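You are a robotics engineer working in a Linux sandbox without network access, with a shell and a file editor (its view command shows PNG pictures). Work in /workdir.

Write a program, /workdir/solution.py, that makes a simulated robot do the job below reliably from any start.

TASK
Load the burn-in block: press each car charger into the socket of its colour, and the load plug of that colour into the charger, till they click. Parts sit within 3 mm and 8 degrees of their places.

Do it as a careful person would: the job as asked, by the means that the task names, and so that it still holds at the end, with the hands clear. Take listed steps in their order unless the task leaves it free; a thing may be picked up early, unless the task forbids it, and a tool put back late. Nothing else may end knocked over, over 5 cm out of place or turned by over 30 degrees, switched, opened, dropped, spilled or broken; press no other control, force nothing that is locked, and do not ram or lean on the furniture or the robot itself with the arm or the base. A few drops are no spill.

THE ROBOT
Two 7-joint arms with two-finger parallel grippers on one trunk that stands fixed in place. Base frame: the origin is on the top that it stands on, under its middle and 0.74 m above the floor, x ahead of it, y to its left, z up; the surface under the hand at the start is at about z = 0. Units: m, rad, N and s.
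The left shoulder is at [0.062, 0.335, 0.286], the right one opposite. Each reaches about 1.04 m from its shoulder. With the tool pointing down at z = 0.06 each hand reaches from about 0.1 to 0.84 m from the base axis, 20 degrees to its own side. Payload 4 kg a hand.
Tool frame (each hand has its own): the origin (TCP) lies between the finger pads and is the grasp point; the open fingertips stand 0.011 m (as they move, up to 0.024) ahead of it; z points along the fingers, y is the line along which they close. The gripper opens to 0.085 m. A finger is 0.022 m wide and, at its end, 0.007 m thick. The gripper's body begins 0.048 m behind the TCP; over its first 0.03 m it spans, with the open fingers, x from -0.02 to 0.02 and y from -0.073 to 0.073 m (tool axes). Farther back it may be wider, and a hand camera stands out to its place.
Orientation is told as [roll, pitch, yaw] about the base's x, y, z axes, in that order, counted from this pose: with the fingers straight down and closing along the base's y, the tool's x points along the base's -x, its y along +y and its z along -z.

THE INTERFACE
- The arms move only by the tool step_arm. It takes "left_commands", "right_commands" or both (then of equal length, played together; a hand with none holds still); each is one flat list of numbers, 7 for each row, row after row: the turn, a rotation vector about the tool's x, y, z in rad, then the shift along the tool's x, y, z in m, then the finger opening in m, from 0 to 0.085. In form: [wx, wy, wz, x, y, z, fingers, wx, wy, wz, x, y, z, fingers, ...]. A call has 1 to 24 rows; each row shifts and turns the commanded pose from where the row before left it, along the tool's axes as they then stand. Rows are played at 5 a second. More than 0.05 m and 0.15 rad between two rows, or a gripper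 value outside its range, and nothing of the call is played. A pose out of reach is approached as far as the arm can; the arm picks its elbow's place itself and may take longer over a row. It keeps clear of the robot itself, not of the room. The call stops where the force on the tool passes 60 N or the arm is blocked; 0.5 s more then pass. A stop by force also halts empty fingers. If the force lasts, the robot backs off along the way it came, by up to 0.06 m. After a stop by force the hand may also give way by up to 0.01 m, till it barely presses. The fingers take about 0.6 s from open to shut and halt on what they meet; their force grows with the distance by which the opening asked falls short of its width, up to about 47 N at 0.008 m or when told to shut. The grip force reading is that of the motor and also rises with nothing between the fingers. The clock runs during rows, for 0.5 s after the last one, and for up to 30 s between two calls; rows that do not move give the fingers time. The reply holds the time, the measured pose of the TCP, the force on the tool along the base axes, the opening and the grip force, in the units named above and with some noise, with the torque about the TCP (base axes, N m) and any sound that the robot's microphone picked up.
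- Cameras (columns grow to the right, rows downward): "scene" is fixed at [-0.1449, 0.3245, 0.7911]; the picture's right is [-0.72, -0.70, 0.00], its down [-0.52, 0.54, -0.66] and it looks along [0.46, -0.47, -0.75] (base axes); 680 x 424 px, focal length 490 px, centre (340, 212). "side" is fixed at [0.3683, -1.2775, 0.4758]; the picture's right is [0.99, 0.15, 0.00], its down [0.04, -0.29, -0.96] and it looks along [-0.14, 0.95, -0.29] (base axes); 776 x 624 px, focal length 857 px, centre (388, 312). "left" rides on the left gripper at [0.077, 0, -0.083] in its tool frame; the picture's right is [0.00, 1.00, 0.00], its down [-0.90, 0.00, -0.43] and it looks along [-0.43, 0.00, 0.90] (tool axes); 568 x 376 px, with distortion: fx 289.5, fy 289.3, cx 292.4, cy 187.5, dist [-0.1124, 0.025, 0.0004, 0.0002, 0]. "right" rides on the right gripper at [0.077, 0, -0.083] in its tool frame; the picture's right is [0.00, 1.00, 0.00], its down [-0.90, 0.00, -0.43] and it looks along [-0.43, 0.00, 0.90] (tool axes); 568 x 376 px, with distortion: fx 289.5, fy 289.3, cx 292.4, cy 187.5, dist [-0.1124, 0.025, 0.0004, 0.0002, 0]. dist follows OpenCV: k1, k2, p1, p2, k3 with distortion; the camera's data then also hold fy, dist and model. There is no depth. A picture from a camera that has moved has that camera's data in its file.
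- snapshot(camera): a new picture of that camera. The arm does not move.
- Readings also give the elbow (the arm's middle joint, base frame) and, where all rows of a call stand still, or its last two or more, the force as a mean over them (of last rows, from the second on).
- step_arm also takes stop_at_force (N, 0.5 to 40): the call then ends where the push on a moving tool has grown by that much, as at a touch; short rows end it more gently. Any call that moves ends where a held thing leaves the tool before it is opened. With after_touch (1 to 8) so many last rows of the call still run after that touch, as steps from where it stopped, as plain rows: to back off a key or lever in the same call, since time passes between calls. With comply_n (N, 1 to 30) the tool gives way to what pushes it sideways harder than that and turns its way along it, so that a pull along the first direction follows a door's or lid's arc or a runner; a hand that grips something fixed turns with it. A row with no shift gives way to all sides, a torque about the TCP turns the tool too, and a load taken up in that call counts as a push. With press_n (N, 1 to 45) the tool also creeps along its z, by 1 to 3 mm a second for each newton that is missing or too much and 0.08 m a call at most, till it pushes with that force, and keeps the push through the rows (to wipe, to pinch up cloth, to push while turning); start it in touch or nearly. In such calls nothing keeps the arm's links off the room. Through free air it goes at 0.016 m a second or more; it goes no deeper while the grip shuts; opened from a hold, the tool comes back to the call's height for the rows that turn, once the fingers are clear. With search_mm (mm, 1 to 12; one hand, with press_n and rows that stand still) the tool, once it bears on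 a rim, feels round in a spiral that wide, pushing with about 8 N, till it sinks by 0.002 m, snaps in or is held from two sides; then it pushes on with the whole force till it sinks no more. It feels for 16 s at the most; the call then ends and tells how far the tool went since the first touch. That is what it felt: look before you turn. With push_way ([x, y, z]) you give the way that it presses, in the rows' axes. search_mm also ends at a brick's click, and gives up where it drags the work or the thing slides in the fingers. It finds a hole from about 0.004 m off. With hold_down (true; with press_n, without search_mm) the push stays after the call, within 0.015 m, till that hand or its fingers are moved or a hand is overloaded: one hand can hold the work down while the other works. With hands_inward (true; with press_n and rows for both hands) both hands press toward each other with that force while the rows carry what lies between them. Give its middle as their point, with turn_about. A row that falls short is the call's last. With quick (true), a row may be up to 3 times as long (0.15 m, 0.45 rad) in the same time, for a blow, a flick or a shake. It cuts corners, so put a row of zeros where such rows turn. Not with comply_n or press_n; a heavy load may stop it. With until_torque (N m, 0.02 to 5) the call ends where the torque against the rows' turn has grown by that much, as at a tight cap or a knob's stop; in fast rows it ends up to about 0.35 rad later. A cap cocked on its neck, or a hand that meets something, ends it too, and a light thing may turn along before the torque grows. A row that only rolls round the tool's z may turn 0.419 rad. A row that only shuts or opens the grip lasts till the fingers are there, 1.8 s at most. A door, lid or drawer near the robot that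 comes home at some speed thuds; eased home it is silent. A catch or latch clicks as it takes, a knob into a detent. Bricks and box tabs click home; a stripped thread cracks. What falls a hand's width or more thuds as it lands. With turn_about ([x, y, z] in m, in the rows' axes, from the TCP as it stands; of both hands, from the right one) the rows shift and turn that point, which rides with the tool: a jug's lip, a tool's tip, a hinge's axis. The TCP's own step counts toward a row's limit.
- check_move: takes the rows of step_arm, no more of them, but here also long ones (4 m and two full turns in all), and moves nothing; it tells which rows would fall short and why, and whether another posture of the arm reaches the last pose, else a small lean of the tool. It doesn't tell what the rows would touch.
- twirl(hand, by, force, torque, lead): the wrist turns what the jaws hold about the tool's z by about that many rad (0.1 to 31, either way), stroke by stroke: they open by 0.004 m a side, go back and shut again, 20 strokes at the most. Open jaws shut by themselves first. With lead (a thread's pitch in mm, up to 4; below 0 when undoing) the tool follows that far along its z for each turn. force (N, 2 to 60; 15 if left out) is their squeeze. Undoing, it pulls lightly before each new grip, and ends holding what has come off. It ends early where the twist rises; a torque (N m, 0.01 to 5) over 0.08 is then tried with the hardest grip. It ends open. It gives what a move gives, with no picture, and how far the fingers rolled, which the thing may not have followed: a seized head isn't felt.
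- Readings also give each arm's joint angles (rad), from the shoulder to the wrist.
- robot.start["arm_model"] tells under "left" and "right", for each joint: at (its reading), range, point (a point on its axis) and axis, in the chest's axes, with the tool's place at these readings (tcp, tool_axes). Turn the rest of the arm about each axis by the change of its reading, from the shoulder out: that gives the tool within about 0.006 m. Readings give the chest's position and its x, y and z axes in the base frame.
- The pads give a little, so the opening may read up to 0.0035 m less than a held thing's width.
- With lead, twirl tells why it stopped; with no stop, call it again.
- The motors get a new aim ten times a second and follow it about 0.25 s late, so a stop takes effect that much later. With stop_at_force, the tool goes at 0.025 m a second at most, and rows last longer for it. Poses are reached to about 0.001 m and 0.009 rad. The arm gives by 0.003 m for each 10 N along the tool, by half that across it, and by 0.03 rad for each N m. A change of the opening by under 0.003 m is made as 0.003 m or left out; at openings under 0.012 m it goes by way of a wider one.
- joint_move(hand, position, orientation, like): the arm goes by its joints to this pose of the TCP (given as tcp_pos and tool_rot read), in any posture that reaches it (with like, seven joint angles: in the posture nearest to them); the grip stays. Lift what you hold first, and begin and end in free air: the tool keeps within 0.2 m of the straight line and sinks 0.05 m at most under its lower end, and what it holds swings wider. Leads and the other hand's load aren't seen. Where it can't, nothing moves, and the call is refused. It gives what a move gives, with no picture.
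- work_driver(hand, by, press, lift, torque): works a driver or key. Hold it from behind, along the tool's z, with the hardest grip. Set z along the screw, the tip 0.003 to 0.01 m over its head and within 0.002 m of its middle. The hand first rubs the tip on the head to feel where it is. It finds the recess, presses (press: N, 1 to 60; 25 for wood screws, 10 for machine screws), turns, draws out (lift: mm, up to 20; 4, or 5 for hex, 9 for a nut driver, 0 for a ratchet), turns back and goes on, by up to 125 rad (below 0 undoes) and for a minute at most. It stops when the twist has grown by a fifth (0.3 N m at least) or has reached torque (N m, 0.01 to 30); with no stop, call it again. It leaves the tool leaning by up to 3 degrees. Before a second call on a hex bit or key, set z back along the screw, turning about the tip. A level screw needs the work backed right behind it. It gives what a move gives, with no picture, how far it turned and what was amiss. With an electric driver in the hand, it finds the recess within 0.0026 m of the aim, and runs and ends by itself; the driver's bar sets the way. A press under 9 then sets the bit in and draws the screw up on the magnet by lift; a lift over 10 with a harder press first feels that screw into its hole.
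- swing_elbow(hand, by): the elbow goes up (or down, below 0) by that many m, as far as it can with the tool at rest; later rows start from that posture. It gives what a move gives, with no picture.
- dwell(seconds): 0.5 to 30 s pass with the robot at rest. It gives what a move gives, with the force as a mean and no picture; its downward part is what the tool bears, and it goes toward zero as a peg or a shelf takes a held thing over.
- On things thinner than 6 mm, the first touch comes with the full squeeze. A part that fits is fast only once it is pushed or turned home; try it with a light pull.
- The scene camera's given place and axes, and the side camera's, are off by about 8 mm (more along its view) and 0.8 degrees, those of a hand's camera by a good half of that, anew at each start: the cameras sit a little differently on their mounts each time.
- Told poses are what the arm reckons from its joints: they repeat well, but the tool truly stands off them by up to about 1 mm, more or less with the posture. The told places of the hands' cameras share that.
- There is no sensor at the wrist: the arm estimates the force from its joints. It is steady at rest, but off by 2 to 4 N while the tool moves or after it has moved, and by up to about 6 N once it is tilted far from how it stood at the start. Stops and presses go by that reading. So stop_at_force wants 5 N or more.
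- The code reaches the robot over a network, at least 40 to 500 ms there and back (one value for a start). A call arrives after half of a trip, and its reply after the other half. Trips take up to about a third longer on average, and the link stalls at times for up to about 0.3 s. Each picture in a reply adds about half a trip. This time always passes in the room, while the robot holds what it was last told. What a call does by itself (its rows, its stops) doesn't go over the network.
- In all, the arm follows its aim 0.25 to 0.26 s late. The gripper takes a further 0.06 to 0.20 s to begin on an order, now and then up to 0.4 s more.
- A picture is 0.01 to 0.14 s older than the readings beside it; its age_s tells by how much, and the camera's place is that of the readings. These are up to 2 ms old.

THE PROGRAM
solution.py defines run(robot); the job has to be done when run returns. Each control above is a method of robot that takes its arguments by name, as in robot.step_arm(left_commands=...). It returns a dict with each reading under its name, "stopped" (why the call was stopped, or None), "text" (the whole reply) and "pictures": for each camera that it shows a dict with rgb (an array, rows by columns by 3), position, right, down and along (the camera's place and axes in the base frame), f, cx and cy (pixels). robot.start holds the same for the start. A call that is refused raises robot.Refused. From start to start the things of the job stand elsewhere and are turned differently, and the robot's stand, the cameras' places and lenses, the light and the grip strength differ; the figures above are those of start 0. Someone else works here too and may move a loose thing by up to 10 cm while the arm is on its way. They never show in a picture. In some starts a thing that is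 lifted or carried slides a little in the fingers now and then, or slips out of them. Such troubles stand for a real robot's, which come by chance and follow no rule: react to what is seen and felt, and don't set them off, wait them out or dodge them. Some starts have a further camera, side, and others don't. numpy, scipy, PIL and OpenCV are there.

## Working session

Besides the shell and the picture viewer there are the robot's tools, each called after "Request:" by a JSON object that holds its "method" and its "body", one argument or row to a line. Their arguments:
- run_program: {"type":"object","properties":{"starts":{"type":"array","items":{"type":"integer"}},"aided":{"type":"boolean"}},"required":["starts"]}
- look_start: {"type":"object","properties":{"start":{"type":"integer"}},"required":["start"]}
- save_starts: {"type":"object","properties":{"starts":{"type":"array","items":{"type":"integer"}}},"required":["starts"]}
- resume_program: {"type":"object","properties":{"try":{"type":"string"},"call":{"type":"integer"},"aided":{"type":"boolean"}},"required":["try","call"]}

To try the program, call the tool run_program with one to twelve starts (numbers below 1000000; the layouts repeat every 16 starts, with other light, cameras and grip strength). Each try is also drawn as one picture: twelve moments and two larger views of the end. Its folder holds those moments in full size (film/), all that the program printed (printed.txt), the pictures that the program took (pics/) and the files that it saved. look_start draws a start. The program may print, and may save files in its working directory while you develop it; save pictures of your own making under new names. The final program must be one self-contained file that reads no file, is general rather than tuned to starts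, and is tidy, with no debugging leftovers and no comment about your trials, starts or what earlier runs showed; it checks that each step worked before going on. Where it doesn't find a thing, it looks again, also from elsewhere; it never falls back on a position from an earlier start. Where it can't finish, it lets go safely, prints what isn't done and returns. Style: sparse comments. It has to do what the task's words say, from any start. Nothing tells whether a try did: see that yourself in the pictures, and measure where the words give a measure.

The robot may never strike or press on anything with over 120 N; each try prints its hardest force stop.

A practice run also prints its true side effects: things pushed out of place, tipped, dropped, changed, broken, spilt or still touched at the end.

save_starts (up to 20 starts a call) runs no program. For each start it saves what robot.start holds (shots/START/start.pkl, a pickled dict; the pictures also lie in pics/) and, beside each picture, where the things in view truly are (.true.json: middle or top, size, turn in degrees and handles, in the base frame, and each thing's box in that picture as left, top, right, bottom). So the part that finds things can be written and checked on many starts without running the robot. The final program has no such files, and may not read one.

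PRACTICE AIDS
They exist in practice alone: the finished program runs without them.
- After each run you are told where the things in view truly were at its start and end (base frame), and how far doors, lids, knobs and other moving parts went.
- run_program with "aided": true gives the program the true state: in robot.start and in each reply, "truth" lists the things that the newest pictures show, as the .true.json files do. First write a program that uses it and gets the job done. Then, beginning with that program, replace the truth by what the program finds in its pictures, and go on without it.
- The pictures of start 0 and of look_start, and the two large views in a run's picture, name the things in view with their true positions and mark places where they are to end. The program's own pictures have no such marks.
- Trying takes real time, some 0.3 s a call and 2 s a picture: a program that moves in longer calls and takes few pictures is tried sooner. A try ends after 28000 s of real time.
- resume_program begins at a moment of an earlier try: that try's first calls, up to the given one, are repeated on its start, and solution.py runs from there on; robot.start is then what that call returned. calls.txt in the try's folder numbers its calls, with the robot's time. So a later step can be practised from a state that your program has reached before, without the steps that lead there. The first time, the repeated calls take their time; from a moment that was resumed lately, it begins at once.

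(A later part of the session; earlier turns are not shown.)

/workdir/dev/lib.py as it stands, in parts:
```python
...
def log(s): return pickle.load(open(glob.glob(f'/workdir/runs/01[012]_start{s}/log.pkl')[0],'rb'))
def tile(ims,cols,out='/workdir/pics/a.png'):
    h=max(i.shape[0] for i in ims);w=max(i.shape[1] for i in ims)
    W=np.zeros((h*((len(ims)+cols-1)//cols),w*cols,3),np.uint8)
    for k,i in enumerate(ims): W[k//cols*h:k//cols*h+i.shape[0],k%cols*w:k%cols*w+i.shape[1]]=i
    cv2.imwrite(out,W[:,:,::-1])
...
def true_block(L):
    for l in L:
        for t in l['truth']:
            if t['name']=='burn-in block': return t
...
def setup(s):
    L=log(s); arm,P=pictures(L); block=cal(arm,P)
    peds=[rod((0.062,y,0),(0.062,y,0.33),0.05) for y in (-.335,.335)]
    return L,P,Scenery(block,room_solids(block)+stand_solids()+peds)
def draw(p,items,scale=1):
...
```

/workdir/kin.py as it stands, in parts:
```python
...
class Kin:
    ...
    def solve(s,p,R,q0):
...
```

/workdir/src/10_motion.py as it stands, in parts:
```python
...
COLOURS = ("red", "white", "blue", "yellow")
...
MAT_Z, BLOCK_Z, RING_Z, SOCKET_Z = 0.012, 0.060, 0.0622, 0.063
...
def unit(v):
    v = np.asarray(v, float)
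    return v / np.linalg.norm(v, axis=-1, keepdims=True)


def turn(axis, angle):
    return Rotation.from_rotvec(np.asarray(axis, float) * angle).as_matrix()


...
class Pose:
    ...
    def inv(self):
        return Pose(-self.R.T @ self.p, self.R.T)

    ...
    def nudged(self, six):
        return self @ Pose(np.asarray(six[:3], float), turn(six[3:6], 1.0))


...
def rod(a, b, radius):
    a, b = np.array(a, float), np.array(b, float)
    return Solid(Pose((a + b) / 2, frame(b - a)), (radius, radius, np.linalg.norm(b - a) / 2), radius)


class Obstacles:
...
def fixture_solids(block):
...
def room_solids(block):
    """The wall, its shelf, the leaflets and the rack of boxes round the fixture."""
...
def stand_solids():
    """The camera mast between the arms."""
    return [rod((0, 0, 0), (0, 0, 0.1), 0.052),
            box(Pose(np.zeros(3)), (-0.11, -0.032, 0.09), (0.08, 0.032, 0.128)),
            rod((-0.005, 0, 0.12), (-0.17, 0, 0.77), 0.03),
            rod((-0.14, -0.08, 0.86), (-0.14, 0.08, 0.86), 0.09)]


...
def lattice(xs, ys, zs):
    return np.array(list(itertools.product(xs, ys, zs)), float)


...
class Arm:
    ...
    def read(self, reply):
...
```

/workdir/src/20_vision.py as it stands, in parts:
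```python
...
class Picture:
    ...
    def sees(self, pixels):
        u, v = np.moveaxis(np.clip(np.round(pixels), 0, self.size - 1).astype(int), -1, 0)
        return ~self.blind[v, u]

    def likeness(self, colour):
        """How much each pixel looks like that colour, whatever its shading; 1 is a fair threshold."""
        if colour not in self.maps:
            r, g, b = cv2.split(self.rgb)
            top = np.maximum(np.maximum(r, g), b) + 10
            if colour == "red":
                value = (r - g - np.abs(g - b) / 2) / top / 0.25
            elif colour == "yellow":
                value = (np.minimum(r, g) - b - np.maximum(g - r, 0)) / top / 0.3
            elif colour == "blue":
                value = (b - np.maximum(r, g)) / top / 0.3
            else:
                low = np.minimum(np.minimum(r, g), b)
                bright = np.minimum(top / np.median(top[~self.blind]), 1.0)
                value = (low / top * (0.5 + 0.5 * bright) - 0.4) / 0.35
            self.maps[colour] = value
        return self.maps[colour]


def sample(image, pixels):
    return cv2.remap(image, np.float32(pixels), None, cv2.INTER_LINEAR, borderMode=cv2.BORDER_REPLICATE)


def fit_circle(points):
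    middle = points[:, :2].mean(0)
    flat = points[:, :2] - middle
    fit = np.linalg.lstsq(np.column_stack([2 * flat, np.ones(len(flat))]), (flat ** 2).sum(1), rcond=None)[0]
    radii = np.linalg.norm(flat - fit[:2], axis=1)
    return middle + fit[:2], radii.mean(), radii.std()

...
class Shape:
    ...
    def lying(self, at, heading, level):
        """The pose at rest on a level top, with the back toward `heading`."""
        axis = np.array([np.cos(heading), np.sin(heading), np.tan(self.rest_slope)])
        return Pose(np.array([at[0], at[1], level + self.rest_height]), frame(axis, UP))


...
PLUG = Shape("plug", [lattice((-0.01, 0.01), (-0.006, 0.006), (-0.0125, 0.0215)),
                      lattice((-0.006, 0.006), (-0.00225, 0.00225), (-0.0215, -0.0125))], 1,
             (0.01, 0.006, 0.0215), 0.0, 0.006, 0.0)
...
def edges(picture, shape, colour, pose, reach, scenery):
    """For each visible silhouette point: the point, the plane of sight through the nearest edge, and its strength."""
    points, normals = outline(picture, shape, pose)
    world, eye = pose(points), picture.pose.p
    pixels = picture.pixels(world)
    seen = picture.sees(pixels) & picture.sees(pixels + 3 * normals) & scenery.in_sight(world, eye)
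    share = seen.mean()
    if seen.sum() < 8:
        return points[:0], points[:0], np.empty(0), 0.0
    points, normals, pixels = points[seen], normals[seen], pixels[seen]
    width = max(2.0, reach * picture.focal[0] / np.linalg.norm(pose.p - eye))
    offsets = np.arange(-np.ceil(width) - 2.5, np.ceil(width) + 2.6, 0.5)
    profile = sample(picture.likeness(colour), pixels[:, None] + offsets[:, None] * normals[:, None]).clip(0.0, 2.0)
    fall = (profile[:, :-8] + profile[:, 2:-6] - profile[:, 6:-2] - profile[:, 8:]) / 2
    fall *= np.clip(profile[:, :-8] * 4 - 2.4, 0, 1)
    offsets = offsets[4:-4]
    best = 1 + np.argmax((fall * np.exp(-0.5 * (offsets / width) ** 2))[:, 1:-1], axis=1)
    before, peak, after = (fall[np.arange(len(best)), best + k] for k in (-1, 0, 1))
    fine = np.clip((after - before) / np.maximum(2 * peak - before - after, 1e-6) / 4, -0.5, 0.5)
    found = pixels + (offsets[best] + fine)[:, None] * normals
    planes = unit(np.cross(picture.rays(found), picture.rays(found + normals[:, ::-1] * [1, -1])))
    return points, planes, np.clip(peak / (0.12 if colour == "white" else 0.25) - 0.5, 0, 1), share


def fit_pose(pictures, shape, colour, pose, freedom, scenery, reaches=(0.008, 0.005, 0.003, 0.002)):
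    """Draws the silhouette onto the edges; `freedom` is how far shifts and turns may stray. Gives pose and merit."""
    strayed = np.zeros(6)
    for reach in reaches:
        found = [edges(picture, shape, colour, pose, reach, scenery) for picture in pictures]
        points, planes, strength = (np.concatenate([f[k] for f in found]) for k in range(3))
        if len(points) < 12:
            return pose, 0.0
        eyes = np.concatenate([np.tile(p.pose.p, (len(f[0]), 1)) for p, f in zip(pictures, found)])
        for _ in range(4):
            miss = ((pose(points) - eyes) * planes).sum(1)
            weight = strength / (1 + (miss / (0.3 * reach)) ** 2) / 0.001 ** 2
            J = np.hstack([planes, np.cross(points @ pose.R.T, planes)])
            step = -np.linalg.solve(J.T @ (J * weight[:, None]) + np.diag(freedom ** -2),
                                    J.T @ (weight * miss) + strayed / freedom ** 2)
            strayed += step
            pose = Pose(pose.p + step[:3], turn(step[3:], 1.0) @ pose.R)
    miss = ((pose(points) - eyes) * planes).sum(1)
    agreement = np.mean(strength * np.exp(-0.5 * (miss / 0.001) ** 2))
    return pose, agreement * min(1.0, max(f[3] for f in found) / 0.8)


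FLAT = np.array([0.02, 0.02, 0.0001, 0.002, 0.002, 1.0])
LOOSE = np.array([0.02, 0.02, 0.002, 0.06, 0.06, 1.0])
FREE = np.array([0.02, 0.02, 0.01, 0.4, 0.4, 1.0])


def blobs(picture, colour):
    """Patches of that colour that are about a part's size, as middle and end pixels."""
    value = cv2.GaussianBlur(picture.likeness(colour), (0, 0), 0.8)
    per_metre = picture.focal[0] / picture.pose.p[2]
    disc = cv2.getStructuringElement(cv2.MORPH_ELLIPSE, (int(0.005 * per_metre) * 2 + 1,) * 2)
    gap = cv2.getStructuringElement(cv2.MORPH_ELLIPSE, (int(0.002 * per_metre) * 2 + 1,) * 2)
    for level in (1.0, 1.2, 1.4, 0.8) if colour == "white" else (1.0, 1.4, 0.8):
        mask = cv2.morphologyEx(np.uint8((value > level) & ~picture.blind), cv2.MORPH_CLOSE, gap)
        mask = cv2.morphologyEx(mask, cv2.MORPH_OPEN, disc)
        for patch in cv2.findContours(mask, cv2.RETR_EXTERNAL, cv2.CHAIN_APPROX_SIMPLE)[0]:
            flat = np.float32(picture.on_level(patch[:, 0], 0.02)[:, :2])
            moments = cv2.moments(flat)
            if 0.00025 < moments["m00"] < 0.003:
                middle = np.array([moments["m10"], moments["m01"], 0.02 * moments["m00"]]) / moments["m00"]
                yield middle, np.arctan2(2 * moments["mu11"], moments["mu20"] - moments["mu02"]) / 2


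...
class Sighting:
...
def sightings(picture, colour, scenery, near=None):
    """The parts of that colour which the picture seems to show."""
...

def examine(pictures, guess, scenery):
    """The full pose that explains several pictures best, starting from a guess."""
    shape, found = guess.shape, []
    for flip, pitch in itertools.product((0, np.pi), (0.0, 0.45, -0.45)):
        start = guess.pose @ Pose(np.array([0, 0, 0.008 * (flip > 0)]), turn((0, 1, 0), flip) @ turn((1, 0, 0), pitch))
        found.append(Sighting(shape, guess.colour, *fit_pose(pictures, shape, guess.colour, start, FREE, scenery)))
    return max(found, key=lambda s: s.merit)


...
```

View /workdir/pics/a.png

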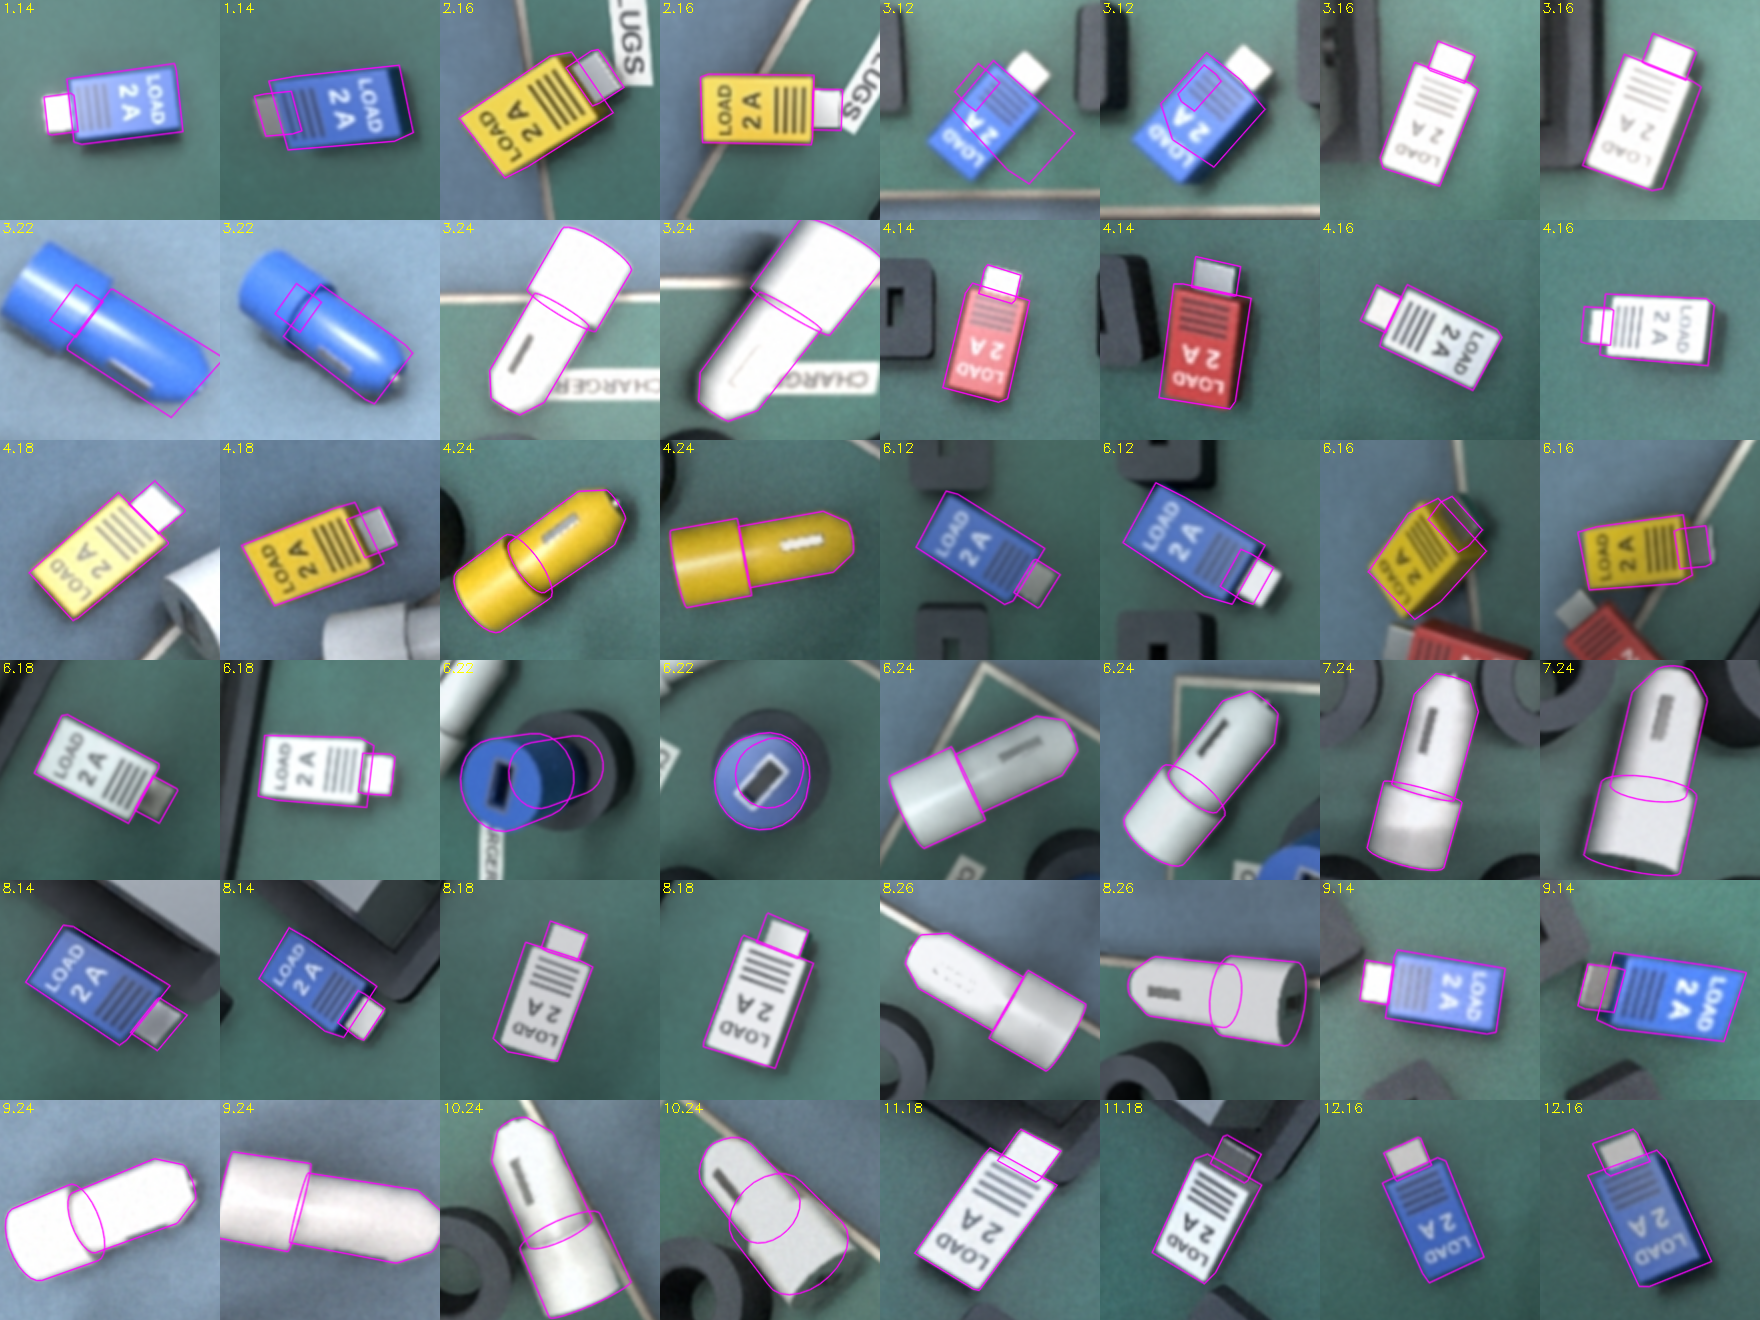

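View /workdir/pics/b.png

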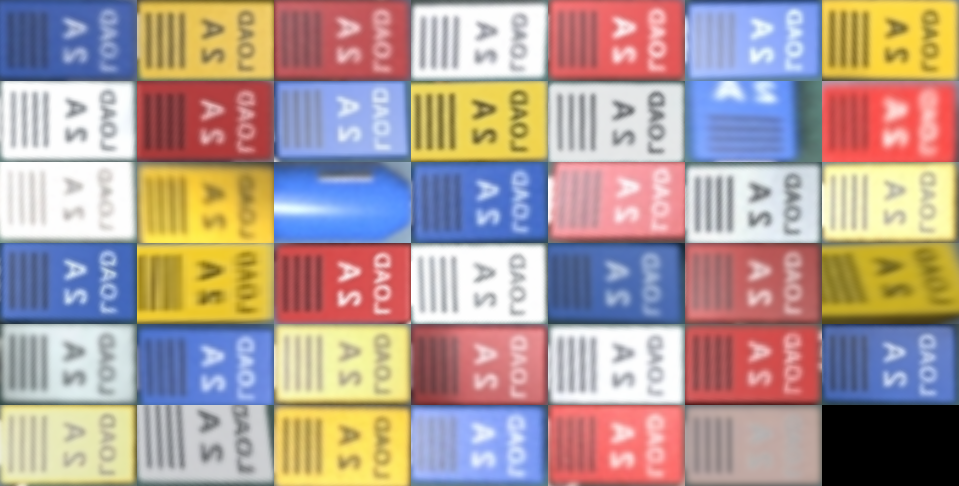

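```bash
cd /workdir && python3 - <<'E'
s=open('src/20_vision.py').read()
s=s.replace('''            self.maps[colour] = value
        return self.maps[colour]
''','''            self.maps[colour] = value
        return self.maps[colour]

    def disc(self, radius):
        size = int(radius * self.focal[0] / self.pose.p[2] + 0.5) * 2 + 1
        return cv2.getStructuringElement(cv2.MORPH_ELLIPSE, (size, size))

    def patches(self, colour):
        """The likeness with print and highlights filled in."""
        if (colour, "filled") not in self.maps:
            gap = self.disc(0.0015 if colour == "white" else 0.003)
            self.maps[colour, "filled"] = cv2.morphologyEx(self.likeness(colour), cv2.MORPH_CLOSE, gap)
        return self.maps[colour, "filled"]
''')
s=s.replace("profile = sample(picture.likeness(colour),","profile = sample(picture.patches(colour),")
a=s.index('    value = cv2.GaussianBlur(picture.likeness(colour), (0, 0), 0.8)'); b=s.index('        for patch in cv2.findContours(mask')
s=s[:a]+'''    for level in (1.0, 1.2, 1.4, 0.8) if colour == "white" else (1.0, 1.4, 0.8):
        mask = np.uint8((picture.patches(colour) > level) & ~picture.blind)
        mask = cv2.morphologyEx(mask, cv2.MORPH_OPEN, picture.disc(0.0055))
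'''+s[b:]
a=s.index('def fit_pose('); b=s.index('def blobs(')
s=s[:a]+'''def fit_pose(pictures, shape, colour, pose, freedom, scenery, reaches=(0.008, 0.005, 0.003, 0.002)):
    """Draws the silhouette onto the edges; `freedom` is how far shifts and turns may stray. Gives pose and merit."""
    stiffness = np.append(freedom, 0.0001) ** -2
    strayed = np.zeros(7)
    for reach in reaches:
        found = [edges(picture, shape, colour, pose, reach, scenery) for picture in pictures]
        points, planes, strength = (np.concatenate([f[k] for f in found]) for k in range(3))
        if len(points) < 12:
            return pose, 0.0
        eyes = np.concatenate([np.tile(p.pose.p, (len(f[0]), 1)) for p, f in zip(pictures, found)])

        def misses():
            return ((pose(points) - eyes) * planes).sum(1) + strayed[6]

        for _ in range(4):
            weight = strength / (1 + (misses() / (0.3 * reach)) ** 2) / 0.001 ** 2
            J = np.column_stack([planes, np.cross(points @ pose.R.T, planes), np.ones(len(points))])
            step = -np.linalg.solve(J.T @ (J * weight[:, None]) + np.diag(stiffness),
                                    J.T @ (weight * misses()) + strayed * stiffness)
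            strayed += step
            pose = Pose(pose.p + step[:3], turn(step[3:6], 1.0) @ pose.R)
    agreement = np.mean(strength * np.exp(-0.5 * (misses() / 0.001) ** 2))
    DBG[:] = points, planes, strength, misses(), strayed
    return pose, agreement * min(1.0, max(f[3] for f in found) / 0.8)


DBG = []
FLAT = np.array([0.02, 0.02, 0.00001, 0.0002, 0.0002, 1.0])
LOOSE = np.array([0.02, 0.02, 0.001, 0.04, 0.04, 1.0])
FREE = np.array([0.02, 0.02, 0.01, 0.4, 0.4, 1.0])


'''+s[b:]
open('src/20_vision.py','w').write(s)
E
cat > dev/v7.py <<'E'
exec(open('/workdir/dev/lib.py').read())
import collections
A=collections.defaultdict(list)
for s in range(16):
    L,P,sc=setup(s)
    off=sc.block.p-np.r_[true_block(L)['centre'][:2],0]
    for i in range(12,28,2):
        t=L[i]['tag']; c=np.array(t['centre'])
        if t['tilt'] not in (85,90): continue
        S=[x for p in P[i:i+2] for col in COLOURS for x in sightings(p,col,sc,c) if np.linalg.norm(x.pose.p[:2]-c[:2])<0.02 and x.shape.name in t['name']]
        if not S: print(s,i,'none'); continue
        g=max(S,key=lambda x:x.merit); sh=g.shape
        ax=g.pose.R[:,2]; h=np.arctan2(ax[1],ax[0]); lev=sc.block.p[2]+(MAT_Z if c[2]-sh.rest_height>0.006 else 0)
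        pose=sh.lying(g.pose.p,h,lev)
        if sh is PLUG:
            alt=pose@Pose(np.array([0,0,.009]),turn((0,1,0),np.pi))
            if np.linalg.norm(alt.p-c-off)<np.linalg.norm(pose.p-c-off): pose=alt
        pose,m=fit_pose(P[i:i+2],sh,g.colour,pose,FLAT,sc,(0.004,0.003,0.002))
        pts,pl,st,miss,stray=DBG
        n=pl@pose.R; out=np.sign(np.median((n*(pts-pts.mean(0))).sum(1)))
        e=-(miss-stray[6])*1000*out
        A[sh.name,g.colour,'all'].append(np.median(e)); A[sh.name,g.colour,'merit'].append(m); A[sh.name,'','axial'].append((pose.p-c-off)@pose.R[:,2]*1000)
        A['out','',''].append(out)
        for x,nn,ee,w in zip(pts,n*out,e,st):
            if w<0.5 or g.colour=='white': continue
            if sh is PLUG: key=('side' if abs(nn[0])>0.7 else 'back' if nn[2]>0 else 'front')+(' top' if x[1]>0.005 else ' low')
            else: key='end %.0f'%(x[2]*1000) if abs(nn[2])>0.8 else 'r %d'%(x[2]*1000//4*4)
            A[sh.name,'',key].append(ee)
for k in sorted(A): 
    if len(A[k])>5: print(k,len(A[k]),'%.2f %.2f min %.2f'%(np.median(A[k]),np.std(A[k]),np.min(A[k])))
E
time python3 dev/v7.py
```

```text
('charger', '', 'axial') 59 -0.03 0.55 min -1.12
('charger', '', 'end -28') 462 0.05 0.53 min -2.27
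('charger', '', 'end 30') 1185 0.09 0.51 min -2.95
('charger', '', 'end 8') 179 -0.20 0.63 min -1.70
('charger', '', 'r -12') 347 -0.06 0.48 min -2.94
('charger', '', 'r -16') 346 -0.08 0.50 min -2.98
('charger', '', 'r -20') 353 -0.12 0.49 min -2.82
('charger', '', 'r -24') 453 0.09 0.42 min -2.27
('charger', '', 'r -28') 452 0.25 0.31 min -0.58
('charger', '', 'r -4') 348 -0.03 0.30 min -1.31
('charger', '', 'r -8') 350 -0.06 0.41 min -2.62
('charger', '', 'r 0') 351 0.01 0.34 min -2.15
('charger', '', 'r 12') 372 -0.04 0.34 min -1.60
('charger', '', 'r 16') 396 -0.07 0.32 min -1.41
('charger', '', 'r 20') 382 -0.10 0.34 min -1.35
('charger', '', 'r 24') 370 -0.13 0.35 min -1.07
('charger', '', 'r 28') 349 -0.14 0.44 min -1.32
('charger', '', 'r 4') 219 0.16 0.42 min -1.32
('charger', '', 'r 8') 497 -0.28 0.46 min -1.72
('charger', 'blue', 'all') 13 0.04 0.11 min -0.21
('charger', 'blue', 'merit') 13 0.91 0.03 min 0.84
('charger', 'red', 'all') 16 -0.06 0.09 min -0.18
('charger', 'red', 'merit') 16 0.94 0.02 min 0.89
('charger', 'white', 'all') 16 0.17 0.13 min -0.15
('charger', 'white', 'merit') 16 0.88 0.07 min 0.72
('charger', 'yellow', 'all') 14 0.09 0.15 min -0.25
('charger', 'yellow', 'merit') 14 0.91 0.04 min 0.82
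('out', '', '') 113 1.00 0.00 min 1.00
('plug', '', 'axial') 54 0.02 0.42 min -0.65
('plug', '', 'back low') 288 -0.53 0.64 min -2.61
('plug', '', 'back top') 529 0.05 0.31 min -1.11
('plug', '', 'front low') 133 -0.38 0.68 min -2.91
('plug', '', 'front top') 157 0.04 0.46 min -1.27
('plug', '', 'side low') 1098 -0.33 0.57 min -2.65
('plug', '', 'side top') 1560 0.10 0.39 min -1.55
('plug', 'blue', 'all') 14 0.07 0.11 min -0.06
('plug', 'blue', 'merit') 14 0.89 0.07 min 0.62
('plug', 'red', 'all') 13 -0.15 0.15 min -0.47
('plug', 'red', 'merit') 13 0.86 0.04 min 0.81
('plug', 'white', 'all') 15 -0.02 0.14 min -0.27
('plug', 'white', 'merit') 15 0.81 0.07 min 0.71
('plug', 'yellow', 'all') 12 -0.11 0.08 min -0.22
('plug', 'yellow', 'merit') 12 0.88 0.03 min 0.82
real	0m29.361s
user	0m30.334s
sys	0m1.571s
```

```bash
cd /workdir && python3 - <<'E'
s=open('src/20_vision.py').read()
a=s.index('def examine(')
s=s[:a]+'''def turned_round(pose, shift):
    return pose @ Pose(np.array([0.0, 0.0, shift]), turn((0, 1, 0), np.pi))


def tab_evidence(picture, pose):
    """Above 0 if the plug's stripes, which lie by its tab, are at the end where this pose has the tab."""
    facing = unit(picture.pose.p - pose.p) @ pose.R[:, 1]
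    scores = []
    for way in (pose, turned_round(pose, 0.009)):
        along = np.linspace(-0.011, 0.001, 24, endpoint=False)
        pixels = picture.pixels(way(lattice(np.linspace(-0.0055, 0.0055, 15), [0.006 * np.sign(facing)], along)))
        if not picture.sees(pixels).all():
            return 0.0
        patch = sample(picture.rgb, pixels.reshape(15, 24, 2))
        ripple = np.linalg.norm(np.exp(2j * np.pi * along / 0.003) @ patch.mean(0)) / 24
        lettering = np.linalg.norm(np.diff(patch, 2, axis=0).std((0, 1)))
        scores.append(np.log((ripple + 0.5) / (lettering + 0.5)))
    return (scores[0] - scores[1]) * abs(facing)


def examine(pictures, guess, scenery):
    """The full pose that explains several pictures best, starting from a guess."""
    shape, colour = guess.shape, guess.colour

    def fit(start, freedom):
        return Sighting(shape, colour, *fit_pose(pictures, shape, colour, start, freedom, scenery))

    def best_of(starts, freedom):
        return max((fit(start, freedom) for start in starts), key=lambda s: s.merit)

    ways = [guess.pose, turned_round(guess.pose, 0.008)]
    free = best_of([w.nudged([0, 0, 0, pitch, 0, 0]) for w in ways for pitch in (0.0, 0.45, -0.45)], FREE)
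    if shape is PLUG:
        evidence = sum(tab_evidence(picture, free.pose) for picture in pictures)
        if evidence < 0:
            free = fit(turned_round(free.pose, 0.009), FREE)
        free.evidence = abs(evidence)
    level = scenery.level(free.pose(np.array([0, 0, 0.004])))
    flat = fit(shape.lying(free.pose.p, np.arctan2(free.pose.R[1, 2], free.pose.R[0, 2]), level), FLAT)
    return free, flat
'''
open('src/20_vision.py','w').write(s)
E
cat > dev/v6.py <<'E'
exec(open('/workdir/dev/lib.py').read())
ims=[];E=[];EV=[]
for s in range(16):
    L,P,sc=setup(s); fx=Obstacles(fixture_solids(sc.block))
    off=sc.block.p-np.r_[true_block(L)['centre'][:2],0]
    for i in range(12,28,2):
        t=L[i]['tag']; c=np.array(t['centre'])
        for u in L[i+1]['truth']:
            if u['name']==t['name'] and np.linalg.norm(np.array(u['centre'])-c)<0.02: t=u; c=np.array(u['centre'])
        S=[x for p in P[i:i+2] for col in COLOURS for x in sightings(p,col,sc,c) if np.linalg.norm(x.pose.p[:2]-c[:2])<0.02]
        if not S: print(s,i,'none'); continue
        g=max(S,key=lambda x:x.merit)
        e,f=examine(P[i:i+2],g,sc)
        tilt=np.degrees(np.arccos(e.pose.R[2,2])); pose=e.pose; roll=np.degrees(np.arcsin(pose.R[2,0]))
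        err=(pose.p-c-off)*1000
        if e.shape is PLUG: EV.append(e.evidence)
        E.append((e.shape is PLUG,e.colour=='white',*err,tilt-t['tilt'],e.merit,err@pose.R[:,2]))
        lean=t['tilt'] not in (85,90,84)
        gap=fx.gap(f.pose(np.vstack(e.shape.pieces)))*1000
        bad=e.shape.name not in t['name'] or np.linalg.norm(err)>3 or abs(tilt-t['tilt'])>6 or e.merit<0.7 or e.merit-f.merit>0.08 or gap<-1.5
        if bad or lean:
            print('LEAN' if lean else '    ',s,i,e.colour,e.shape.name,t['name'],'free %.2f flat %.2f gap %.1f'%(e.merit,f.merit,gap),np.round(err,1),'tilt %.0f/%d roll %.0f dz %.1f'%(tilt,t['tilt'],roll,(e.pose.p-f.pose.p)[2]*1000))
            for p in P[i:i+2]:
                im=draw(p,[(e.shape,pose,'')],1.5); u,v=p.pixels(c)*1.5
                im=cv2.getRectSubPix(im,(170,170),(float(u),float(v))); cv2.putText(im,f'{s}.{i}',(2,12),0,0.45,(255,255,0)); ims.append(im)
E=np.array(E); print(np.round(np.sort(EV),1))
for k in (0,1):
  for w in (0,1):
    m=(E[:,0]==k)&(E[:,1]==w); print(k,w,np.round(np.median(E[m,2:],0),2),np.round(E[m,2:].std(0),2))
tile(ims[:70],10)
E
time python3 dev/v6.py
```

```text
LEAN 0 12 blue plug load plug free 0.92 flat 0.60 gap -5.6 [-0.4  0.1  0.7] tilt 110/109 roll -3 dz 7.7
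     0 18 white plug load plug free 0.76 flat 0.80 gap 0.0 [-1.7 -0.1  3.7] tilt 90/90 roll 22 dz 3.7
     1 14 blue plug load plug free 0.93 flat 0.86 gap 0.0 [ 0.  -0.9  1.9] tilt 79/90 roll 1 dz 1.9
LEAN 1 16 yellow plug load plug free 0.87 flat 0.68 gap -6.4 [ 0.2 -0.9  0.4] tilt 106/103 roll -2 dz 5.4
LEAN 2 12 red plug load plug free 0.92 flat 0.60 gap -8.2 [ 0.5 -0.7 -0.1] tilt 110/110 roll -7 dz 7.9
LEAN 2 18 blue charger car charger free 0.98 flat 0.50 gap -10.3 [ 0.1 -0.3  0.9] tilt 62/61 roll -1 dz 7.9
LEAN 3 14 red plug load plug free 0.92 flat 0.56 gap -5.1 [-0.2 -0.2  0.3] tilt 104/105 roll 29 dz 9.3
     3 16 white plug load plug free 0.81 flat 0.71 gap 0.0 [-0.3 -0.3  2.2] tilt 91/90 roll -11 dz 2.2
     3 24 white charger car charger free 0.86 flat 0.72 gap -0.3 [ 0.1 -0.5  2.9] tilt 86/85 roll 3 dz 2.9
     4 16 white plug load plug free 0.86 flat 0.74 gap 0.0 [-0.5  0.6  5.4] tilt 101/90 roll 2 dz 5.4
     4 18 yellow plug load plug free 0.94 flat 0.92 gap -0.0 [-0.2  0.2  2.1] tilt 99/90 roll -1 dz 2.1
LEAN 5 14 yellow plug load plug free 0.88 flat 0.55 gap -10.0 [ 0.5 -0.6  1.3] tilt 128/125 roll -0 dz 12.3
LEAN 5 16 red plug load plug free 0.92 flat 0.59 gap -4.8 [0.  0.3 0.8] tilt 68/71 roll 6 dz 5.8
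     5 18 white plug load plug free 0.95 flat 0.87 gap -0.0 [ 1.4  0.  -0. ] tilt 89/90 roll 11 dz -0.0
     6 12 blue plug load plug free 0.90 flat 0.86 gap 0.0 [0.5 0.3 5.6] tilt 107/90 roll -2 dz 5.6
     6 14 red plug load plug free 0.89 flat 0.85 gap 0.0 [0.3 0.5 1.9] tilt 105/90 roll -6 dz 1.9
LEAN 6 16 yellow plug load plug free 0.85 flat 0.65 gap -9.6 [-0.   0.2 -1.4] tilt 115/110 roll 3 dz 8.6
     6 18 white plug load plug free 0.93 flat 0.81 gap 0.0 [0.3 0.2 3.8] tilt 96/90 roll -2 dz 3.8
LEAN 6 22 blue charger car charger free 0.89 flat 0.16 gap -7.4 [0.2 0.7 2.5] tilt 6/5 roll -2 dz 20.5
     6 24 white charger car charger free 0.88 flat 0.76 gap -0.3 [0.4 0.8 3.3] tilt 87/85 roll 1 dz 3.3
LEAN 7 22 blue charger car charger free 0.96 flat 0.79 gap -0.3 [ 0.2 -0.1  1.6] tilt 93/92 roll -17 dz 2.6
     7 24 white charger car charger free 0.88 flat 0.80 gap -0.3 [-0.4 -0.4  2.1] tilt 86/85 roll 1 dz 2.1
     8 14 blue plug load plug free 0.94 flat 0.91 gap -6.0 [0.1 0.8 3.7] tilt 100/90 roll -3 dz 3.7
     9 14 blue plug load plug free 0.94 flat 0.90 gap 0.0 [-0.8 -0.3  3.1] tilt 98/90 roll 1 dz 3.1
     10 24 white charger car charger free 0.77 flat 0.74 gap -0.3 [-2.1  1.2  9.2] tilt 66/85 roll -3 dz 9.2
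LEAN 11 12 blue plug load plug free 0.95 flat 0.58 gap -10.0 [-0.1 -0.2 -0.5] tilt 59/63 roll -4 dz 5.5
LEAN 11 18 white plug load plug free 0.89 flat 0.78 gap -4.4 [-0.9 -0.1  0.4] tilt 98/97 roll -7 dz 3.4
     12 18 white plug load plug free 0.93 flat 0.85 gap -0.0 [ 1.   0.5 -0. ] tilt 90/90 roll -14 dz -0.0
     12 22 blue charger car charger free 0.93 flat 0.84 gap -0.3 [-0.4 -0.6  1. ] tilt 87/85 roll -58 dz 1.0
LEAN 12 24 yellow plug car charger free 0.61 flat 0.31 gap -10.0 [ -2.3 -10.9   1.2] tilt 102/105 roll 4 dz 15.2
     13 12 blue plug load plug free 0.93 flat 0.91 gap -0.0 [0.1 0.3 3.1] tilt 102/90 roll -1 dz 3.1
     13 14 yellow plug load plug free 0.88 flat 0.86 gap 0.0 [-0.4  0.3  0.4] tilt 79/90 roll -1 dz 0.4
     13 16 red plug load plug free 0.90 flat 0.89 gap -0.0 [-0.1 -0.1  1. ] tilt 96/90 roll 5 dz 1.0
     13 18 white plug load plug free 0.89 flat 0.84 gap 0.0 [-0.5  0.6  1.6] tilt 68/90 roll 2 dz 1.6
     14 14 blue plug load plug free 0.73 flat 0.62 gap 0.0 [-0.7  0.6  2.5] tilt 90/90 roll 8 dz 2.5
     14 18 white plug load plug free 0.93 flat 0.81 gap 0.0 [-0.4  0.6  1.5] tilt 93/90 roll -10 dz 1.5
     14 20 blue charger car charger free 0.96 flat 0.87 gap -0.3 [0.3 0.6 1.8] tilt 85/85 roll -3 dz 1.8
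     15 12 red plug load plug free 0.87 flat 0.86 gap 0.0 [0.5 0.5 0.7] tilt 82/90 roll -0 dz 0.7
LEAN 15 16 yellow plug load plug free 0.90 flat 0.76 gap -2.2 [0.4 0.3 1.3] tilt 99/97 roll 2 dz 3.3
     15 20 white plug load plug free 0.92 flat 0.74 gap 0.0 [0.1 0.2 0.8] tilt 89/90 roll -6 dz 0.8
[1.7 1.8 2.5 2.8 2.9 2.9 3.5 4.  4.2 4.3 4.4 4.9 4.9 5.  5.  5.  5.1 5.1
 5.1 5.2 5.3 5.4 5.5 5.5 5.7 5.7 5.8 5.8 5.8 5.9 6.  6.  6.1 6.1 6.2 6.2
 6.3 6.3 6.3 6.4 6.4 6.4 6.4 6.4 6.5 6.5 6.5 6.7 6.7 6.7 6.8 6.8 6.8 6.9
 6.9 6.9 7.  7.2 7.3 7.4 7.5 7.7 8.2 8.9 9.6]
0 0 [ 0.08 -0.18  1.11  0.95  0.96 -0.09] [0.41 0.41 0.62 1.01 0.02 0.58]
0 1 [-0.2   0.07  1.84  0.85  0.93 -0.04] [0.58 0.48 1.95 4.81 0.05 0.57]
1 0 [ 0.03  0.03  0.68  1.32  0.92 -0.06] [0.52 1.6  1.21 5.34 0.06 1.65]
1 1 [-0.24  0.16  1.64  0.19  0.9  -0.11] [0.72 0.37 1.52 6.57 0.07 0.59]
real	0m34.523s
user	0m35.918s
sys	0m1.519s
```

```bash
cd /workdir && cat >> dev/lib.py <<'E'
def wire(p,solids,scale=2):
    im=np.ascontiguousarray(np.uint8(cv2.resize(p.rgb**0.8*3,None,fx=scale,fy=scale,interpolation=cv2.INTER_CUBIC).clip(0,255)))
    for s in solids:
        hx,hy,hz=s.half; r=s.rounding; ring=[]
        for k,(sx,sy) in enumerate(((1,1),(-1,1),(-1,-1),(1,-1))):
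            for a in np.linspace(0,np.pi/2,7)+k*np.pi/2: ring.append((sx*(hx-r)+r*np.cos(a),sy*(hy-r)+r*np.sin(a)))
        ring=np.array(ring+ring[:1]); ring=np.vstack([np.linspace(a,b,12) for a,b in zip(ring[:-1],ring[1:])])
        for z,col in ((hz,(255,0,255)),(-hz,(0,255,255))):
            X=s.pose(np.c_[ring,np.full(len(ring),z)]); 
            if z<0: X[:,2]=np.maximum(X[:,2],0.012 if hx<0.1 and abs(X[:,0].mean())>0.15 else 0)
            ok=p.pose.inv()(X)[:,2]>0.03
            if ok.sum()>1: cv2.polylines(im,[np.int32(((p.pixels(X[ok])+.5)*scale-.5)*16)],False,col,1,cv2.LINE_AA,4)
    return im
E
cat > dev/v8.py <<'E'
exec(open('/workdir/dev/lib.py').read())
ims=[]
for s,i in ((9,3),(9,5),(9,7),(9,9)):
    L,P,sc=setup(s)
    ims.append(wire(P[i],fixture_solids(sc.block)+room_solids(sc.block)[-2:]+stand_solids()[:1]+[rod((0.062,y,0),(0.062,y,0.05),0.05) for y in (-.335,.335)],1.6)[30:-120,30:-30])
tile(ims,2)
E
python3 dev/v8.py
```

```text
(no output)
```

View /workdir/pics/a.png

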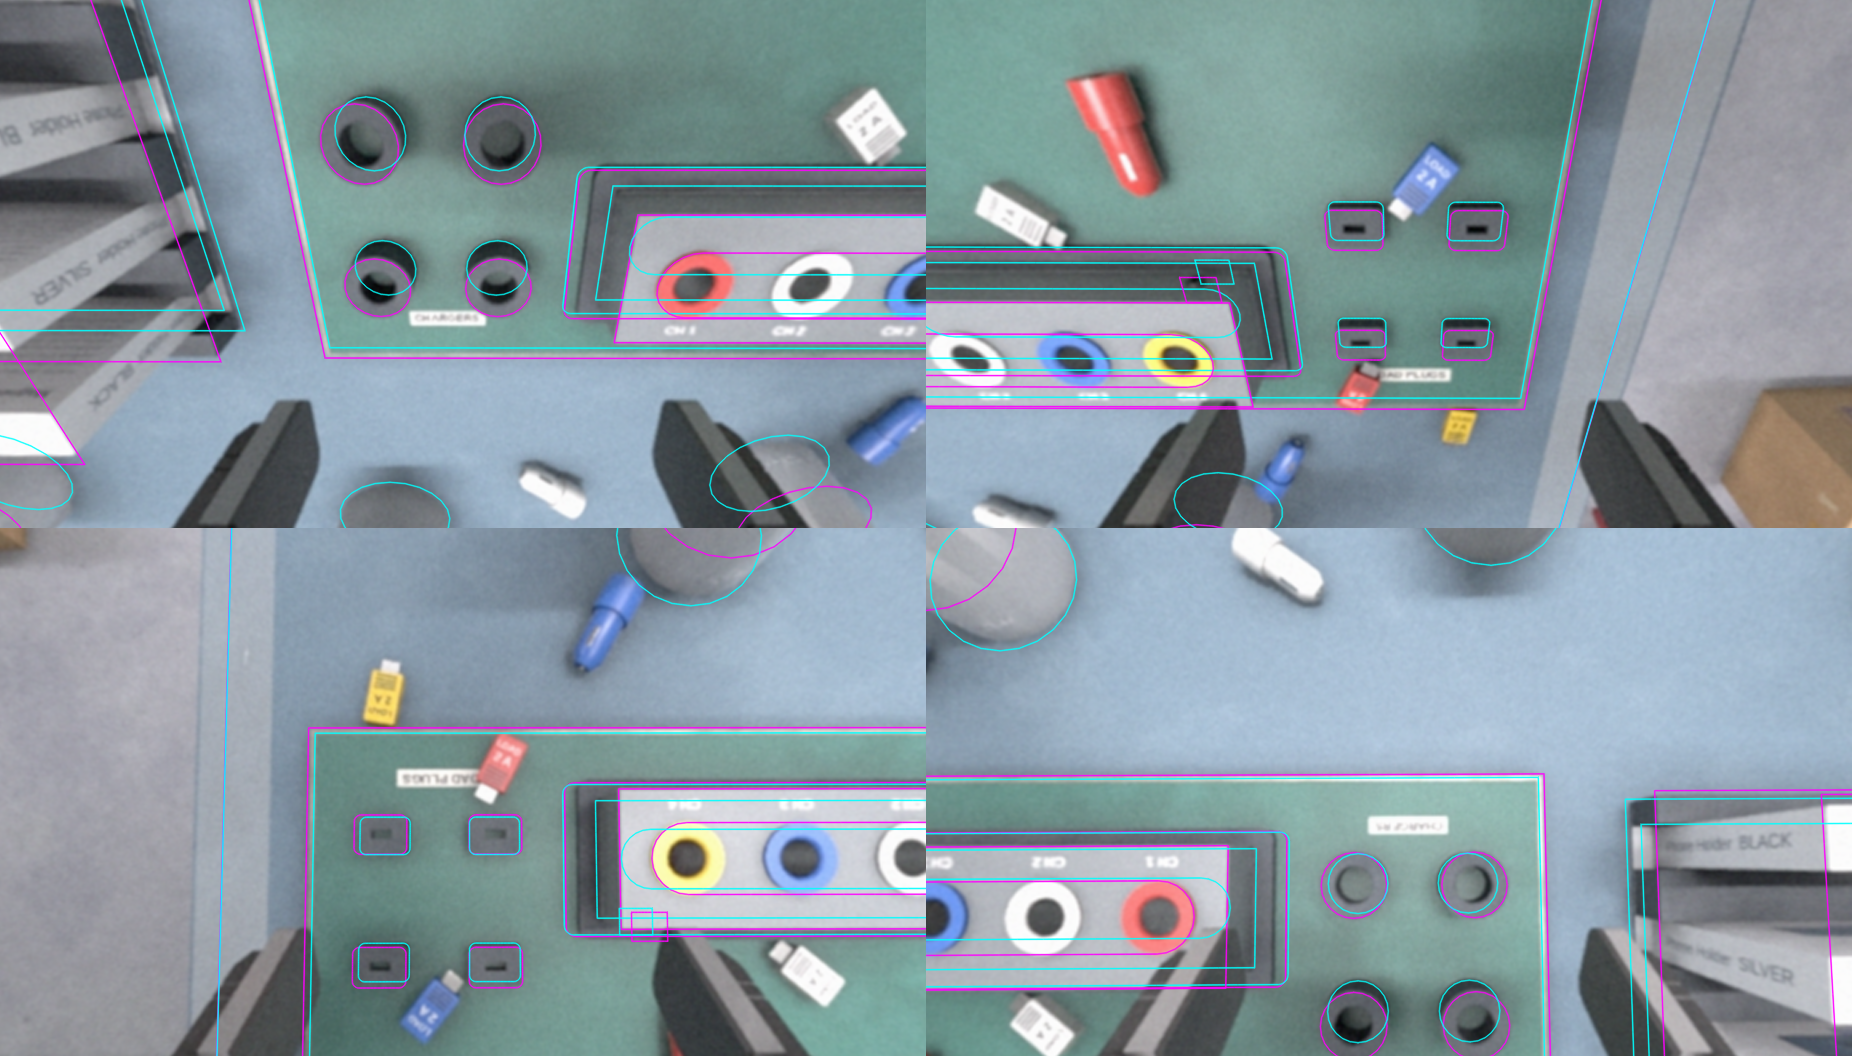

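```bash
cd /workdir && cat > dev/v8.py <<'E'
exec(open('/workdir/dev/lib.py').read())
ims=[]
for s,i in ((8,14),(8,15),(8,13),(11,18),(11,19),(13,23)):
    L,P,sc=setup(s); u,v=P[i].pixels(np.array(L[i]['tag']['centre']))*3
    ims.append(cv2.getRectSubPix(wire(P[i],fixture_solids(sc.block),3),(520,420),(float(u),float(v))))
tile(ims,3)
E
python3 dev/v8.py
```

```text
(no output)
```

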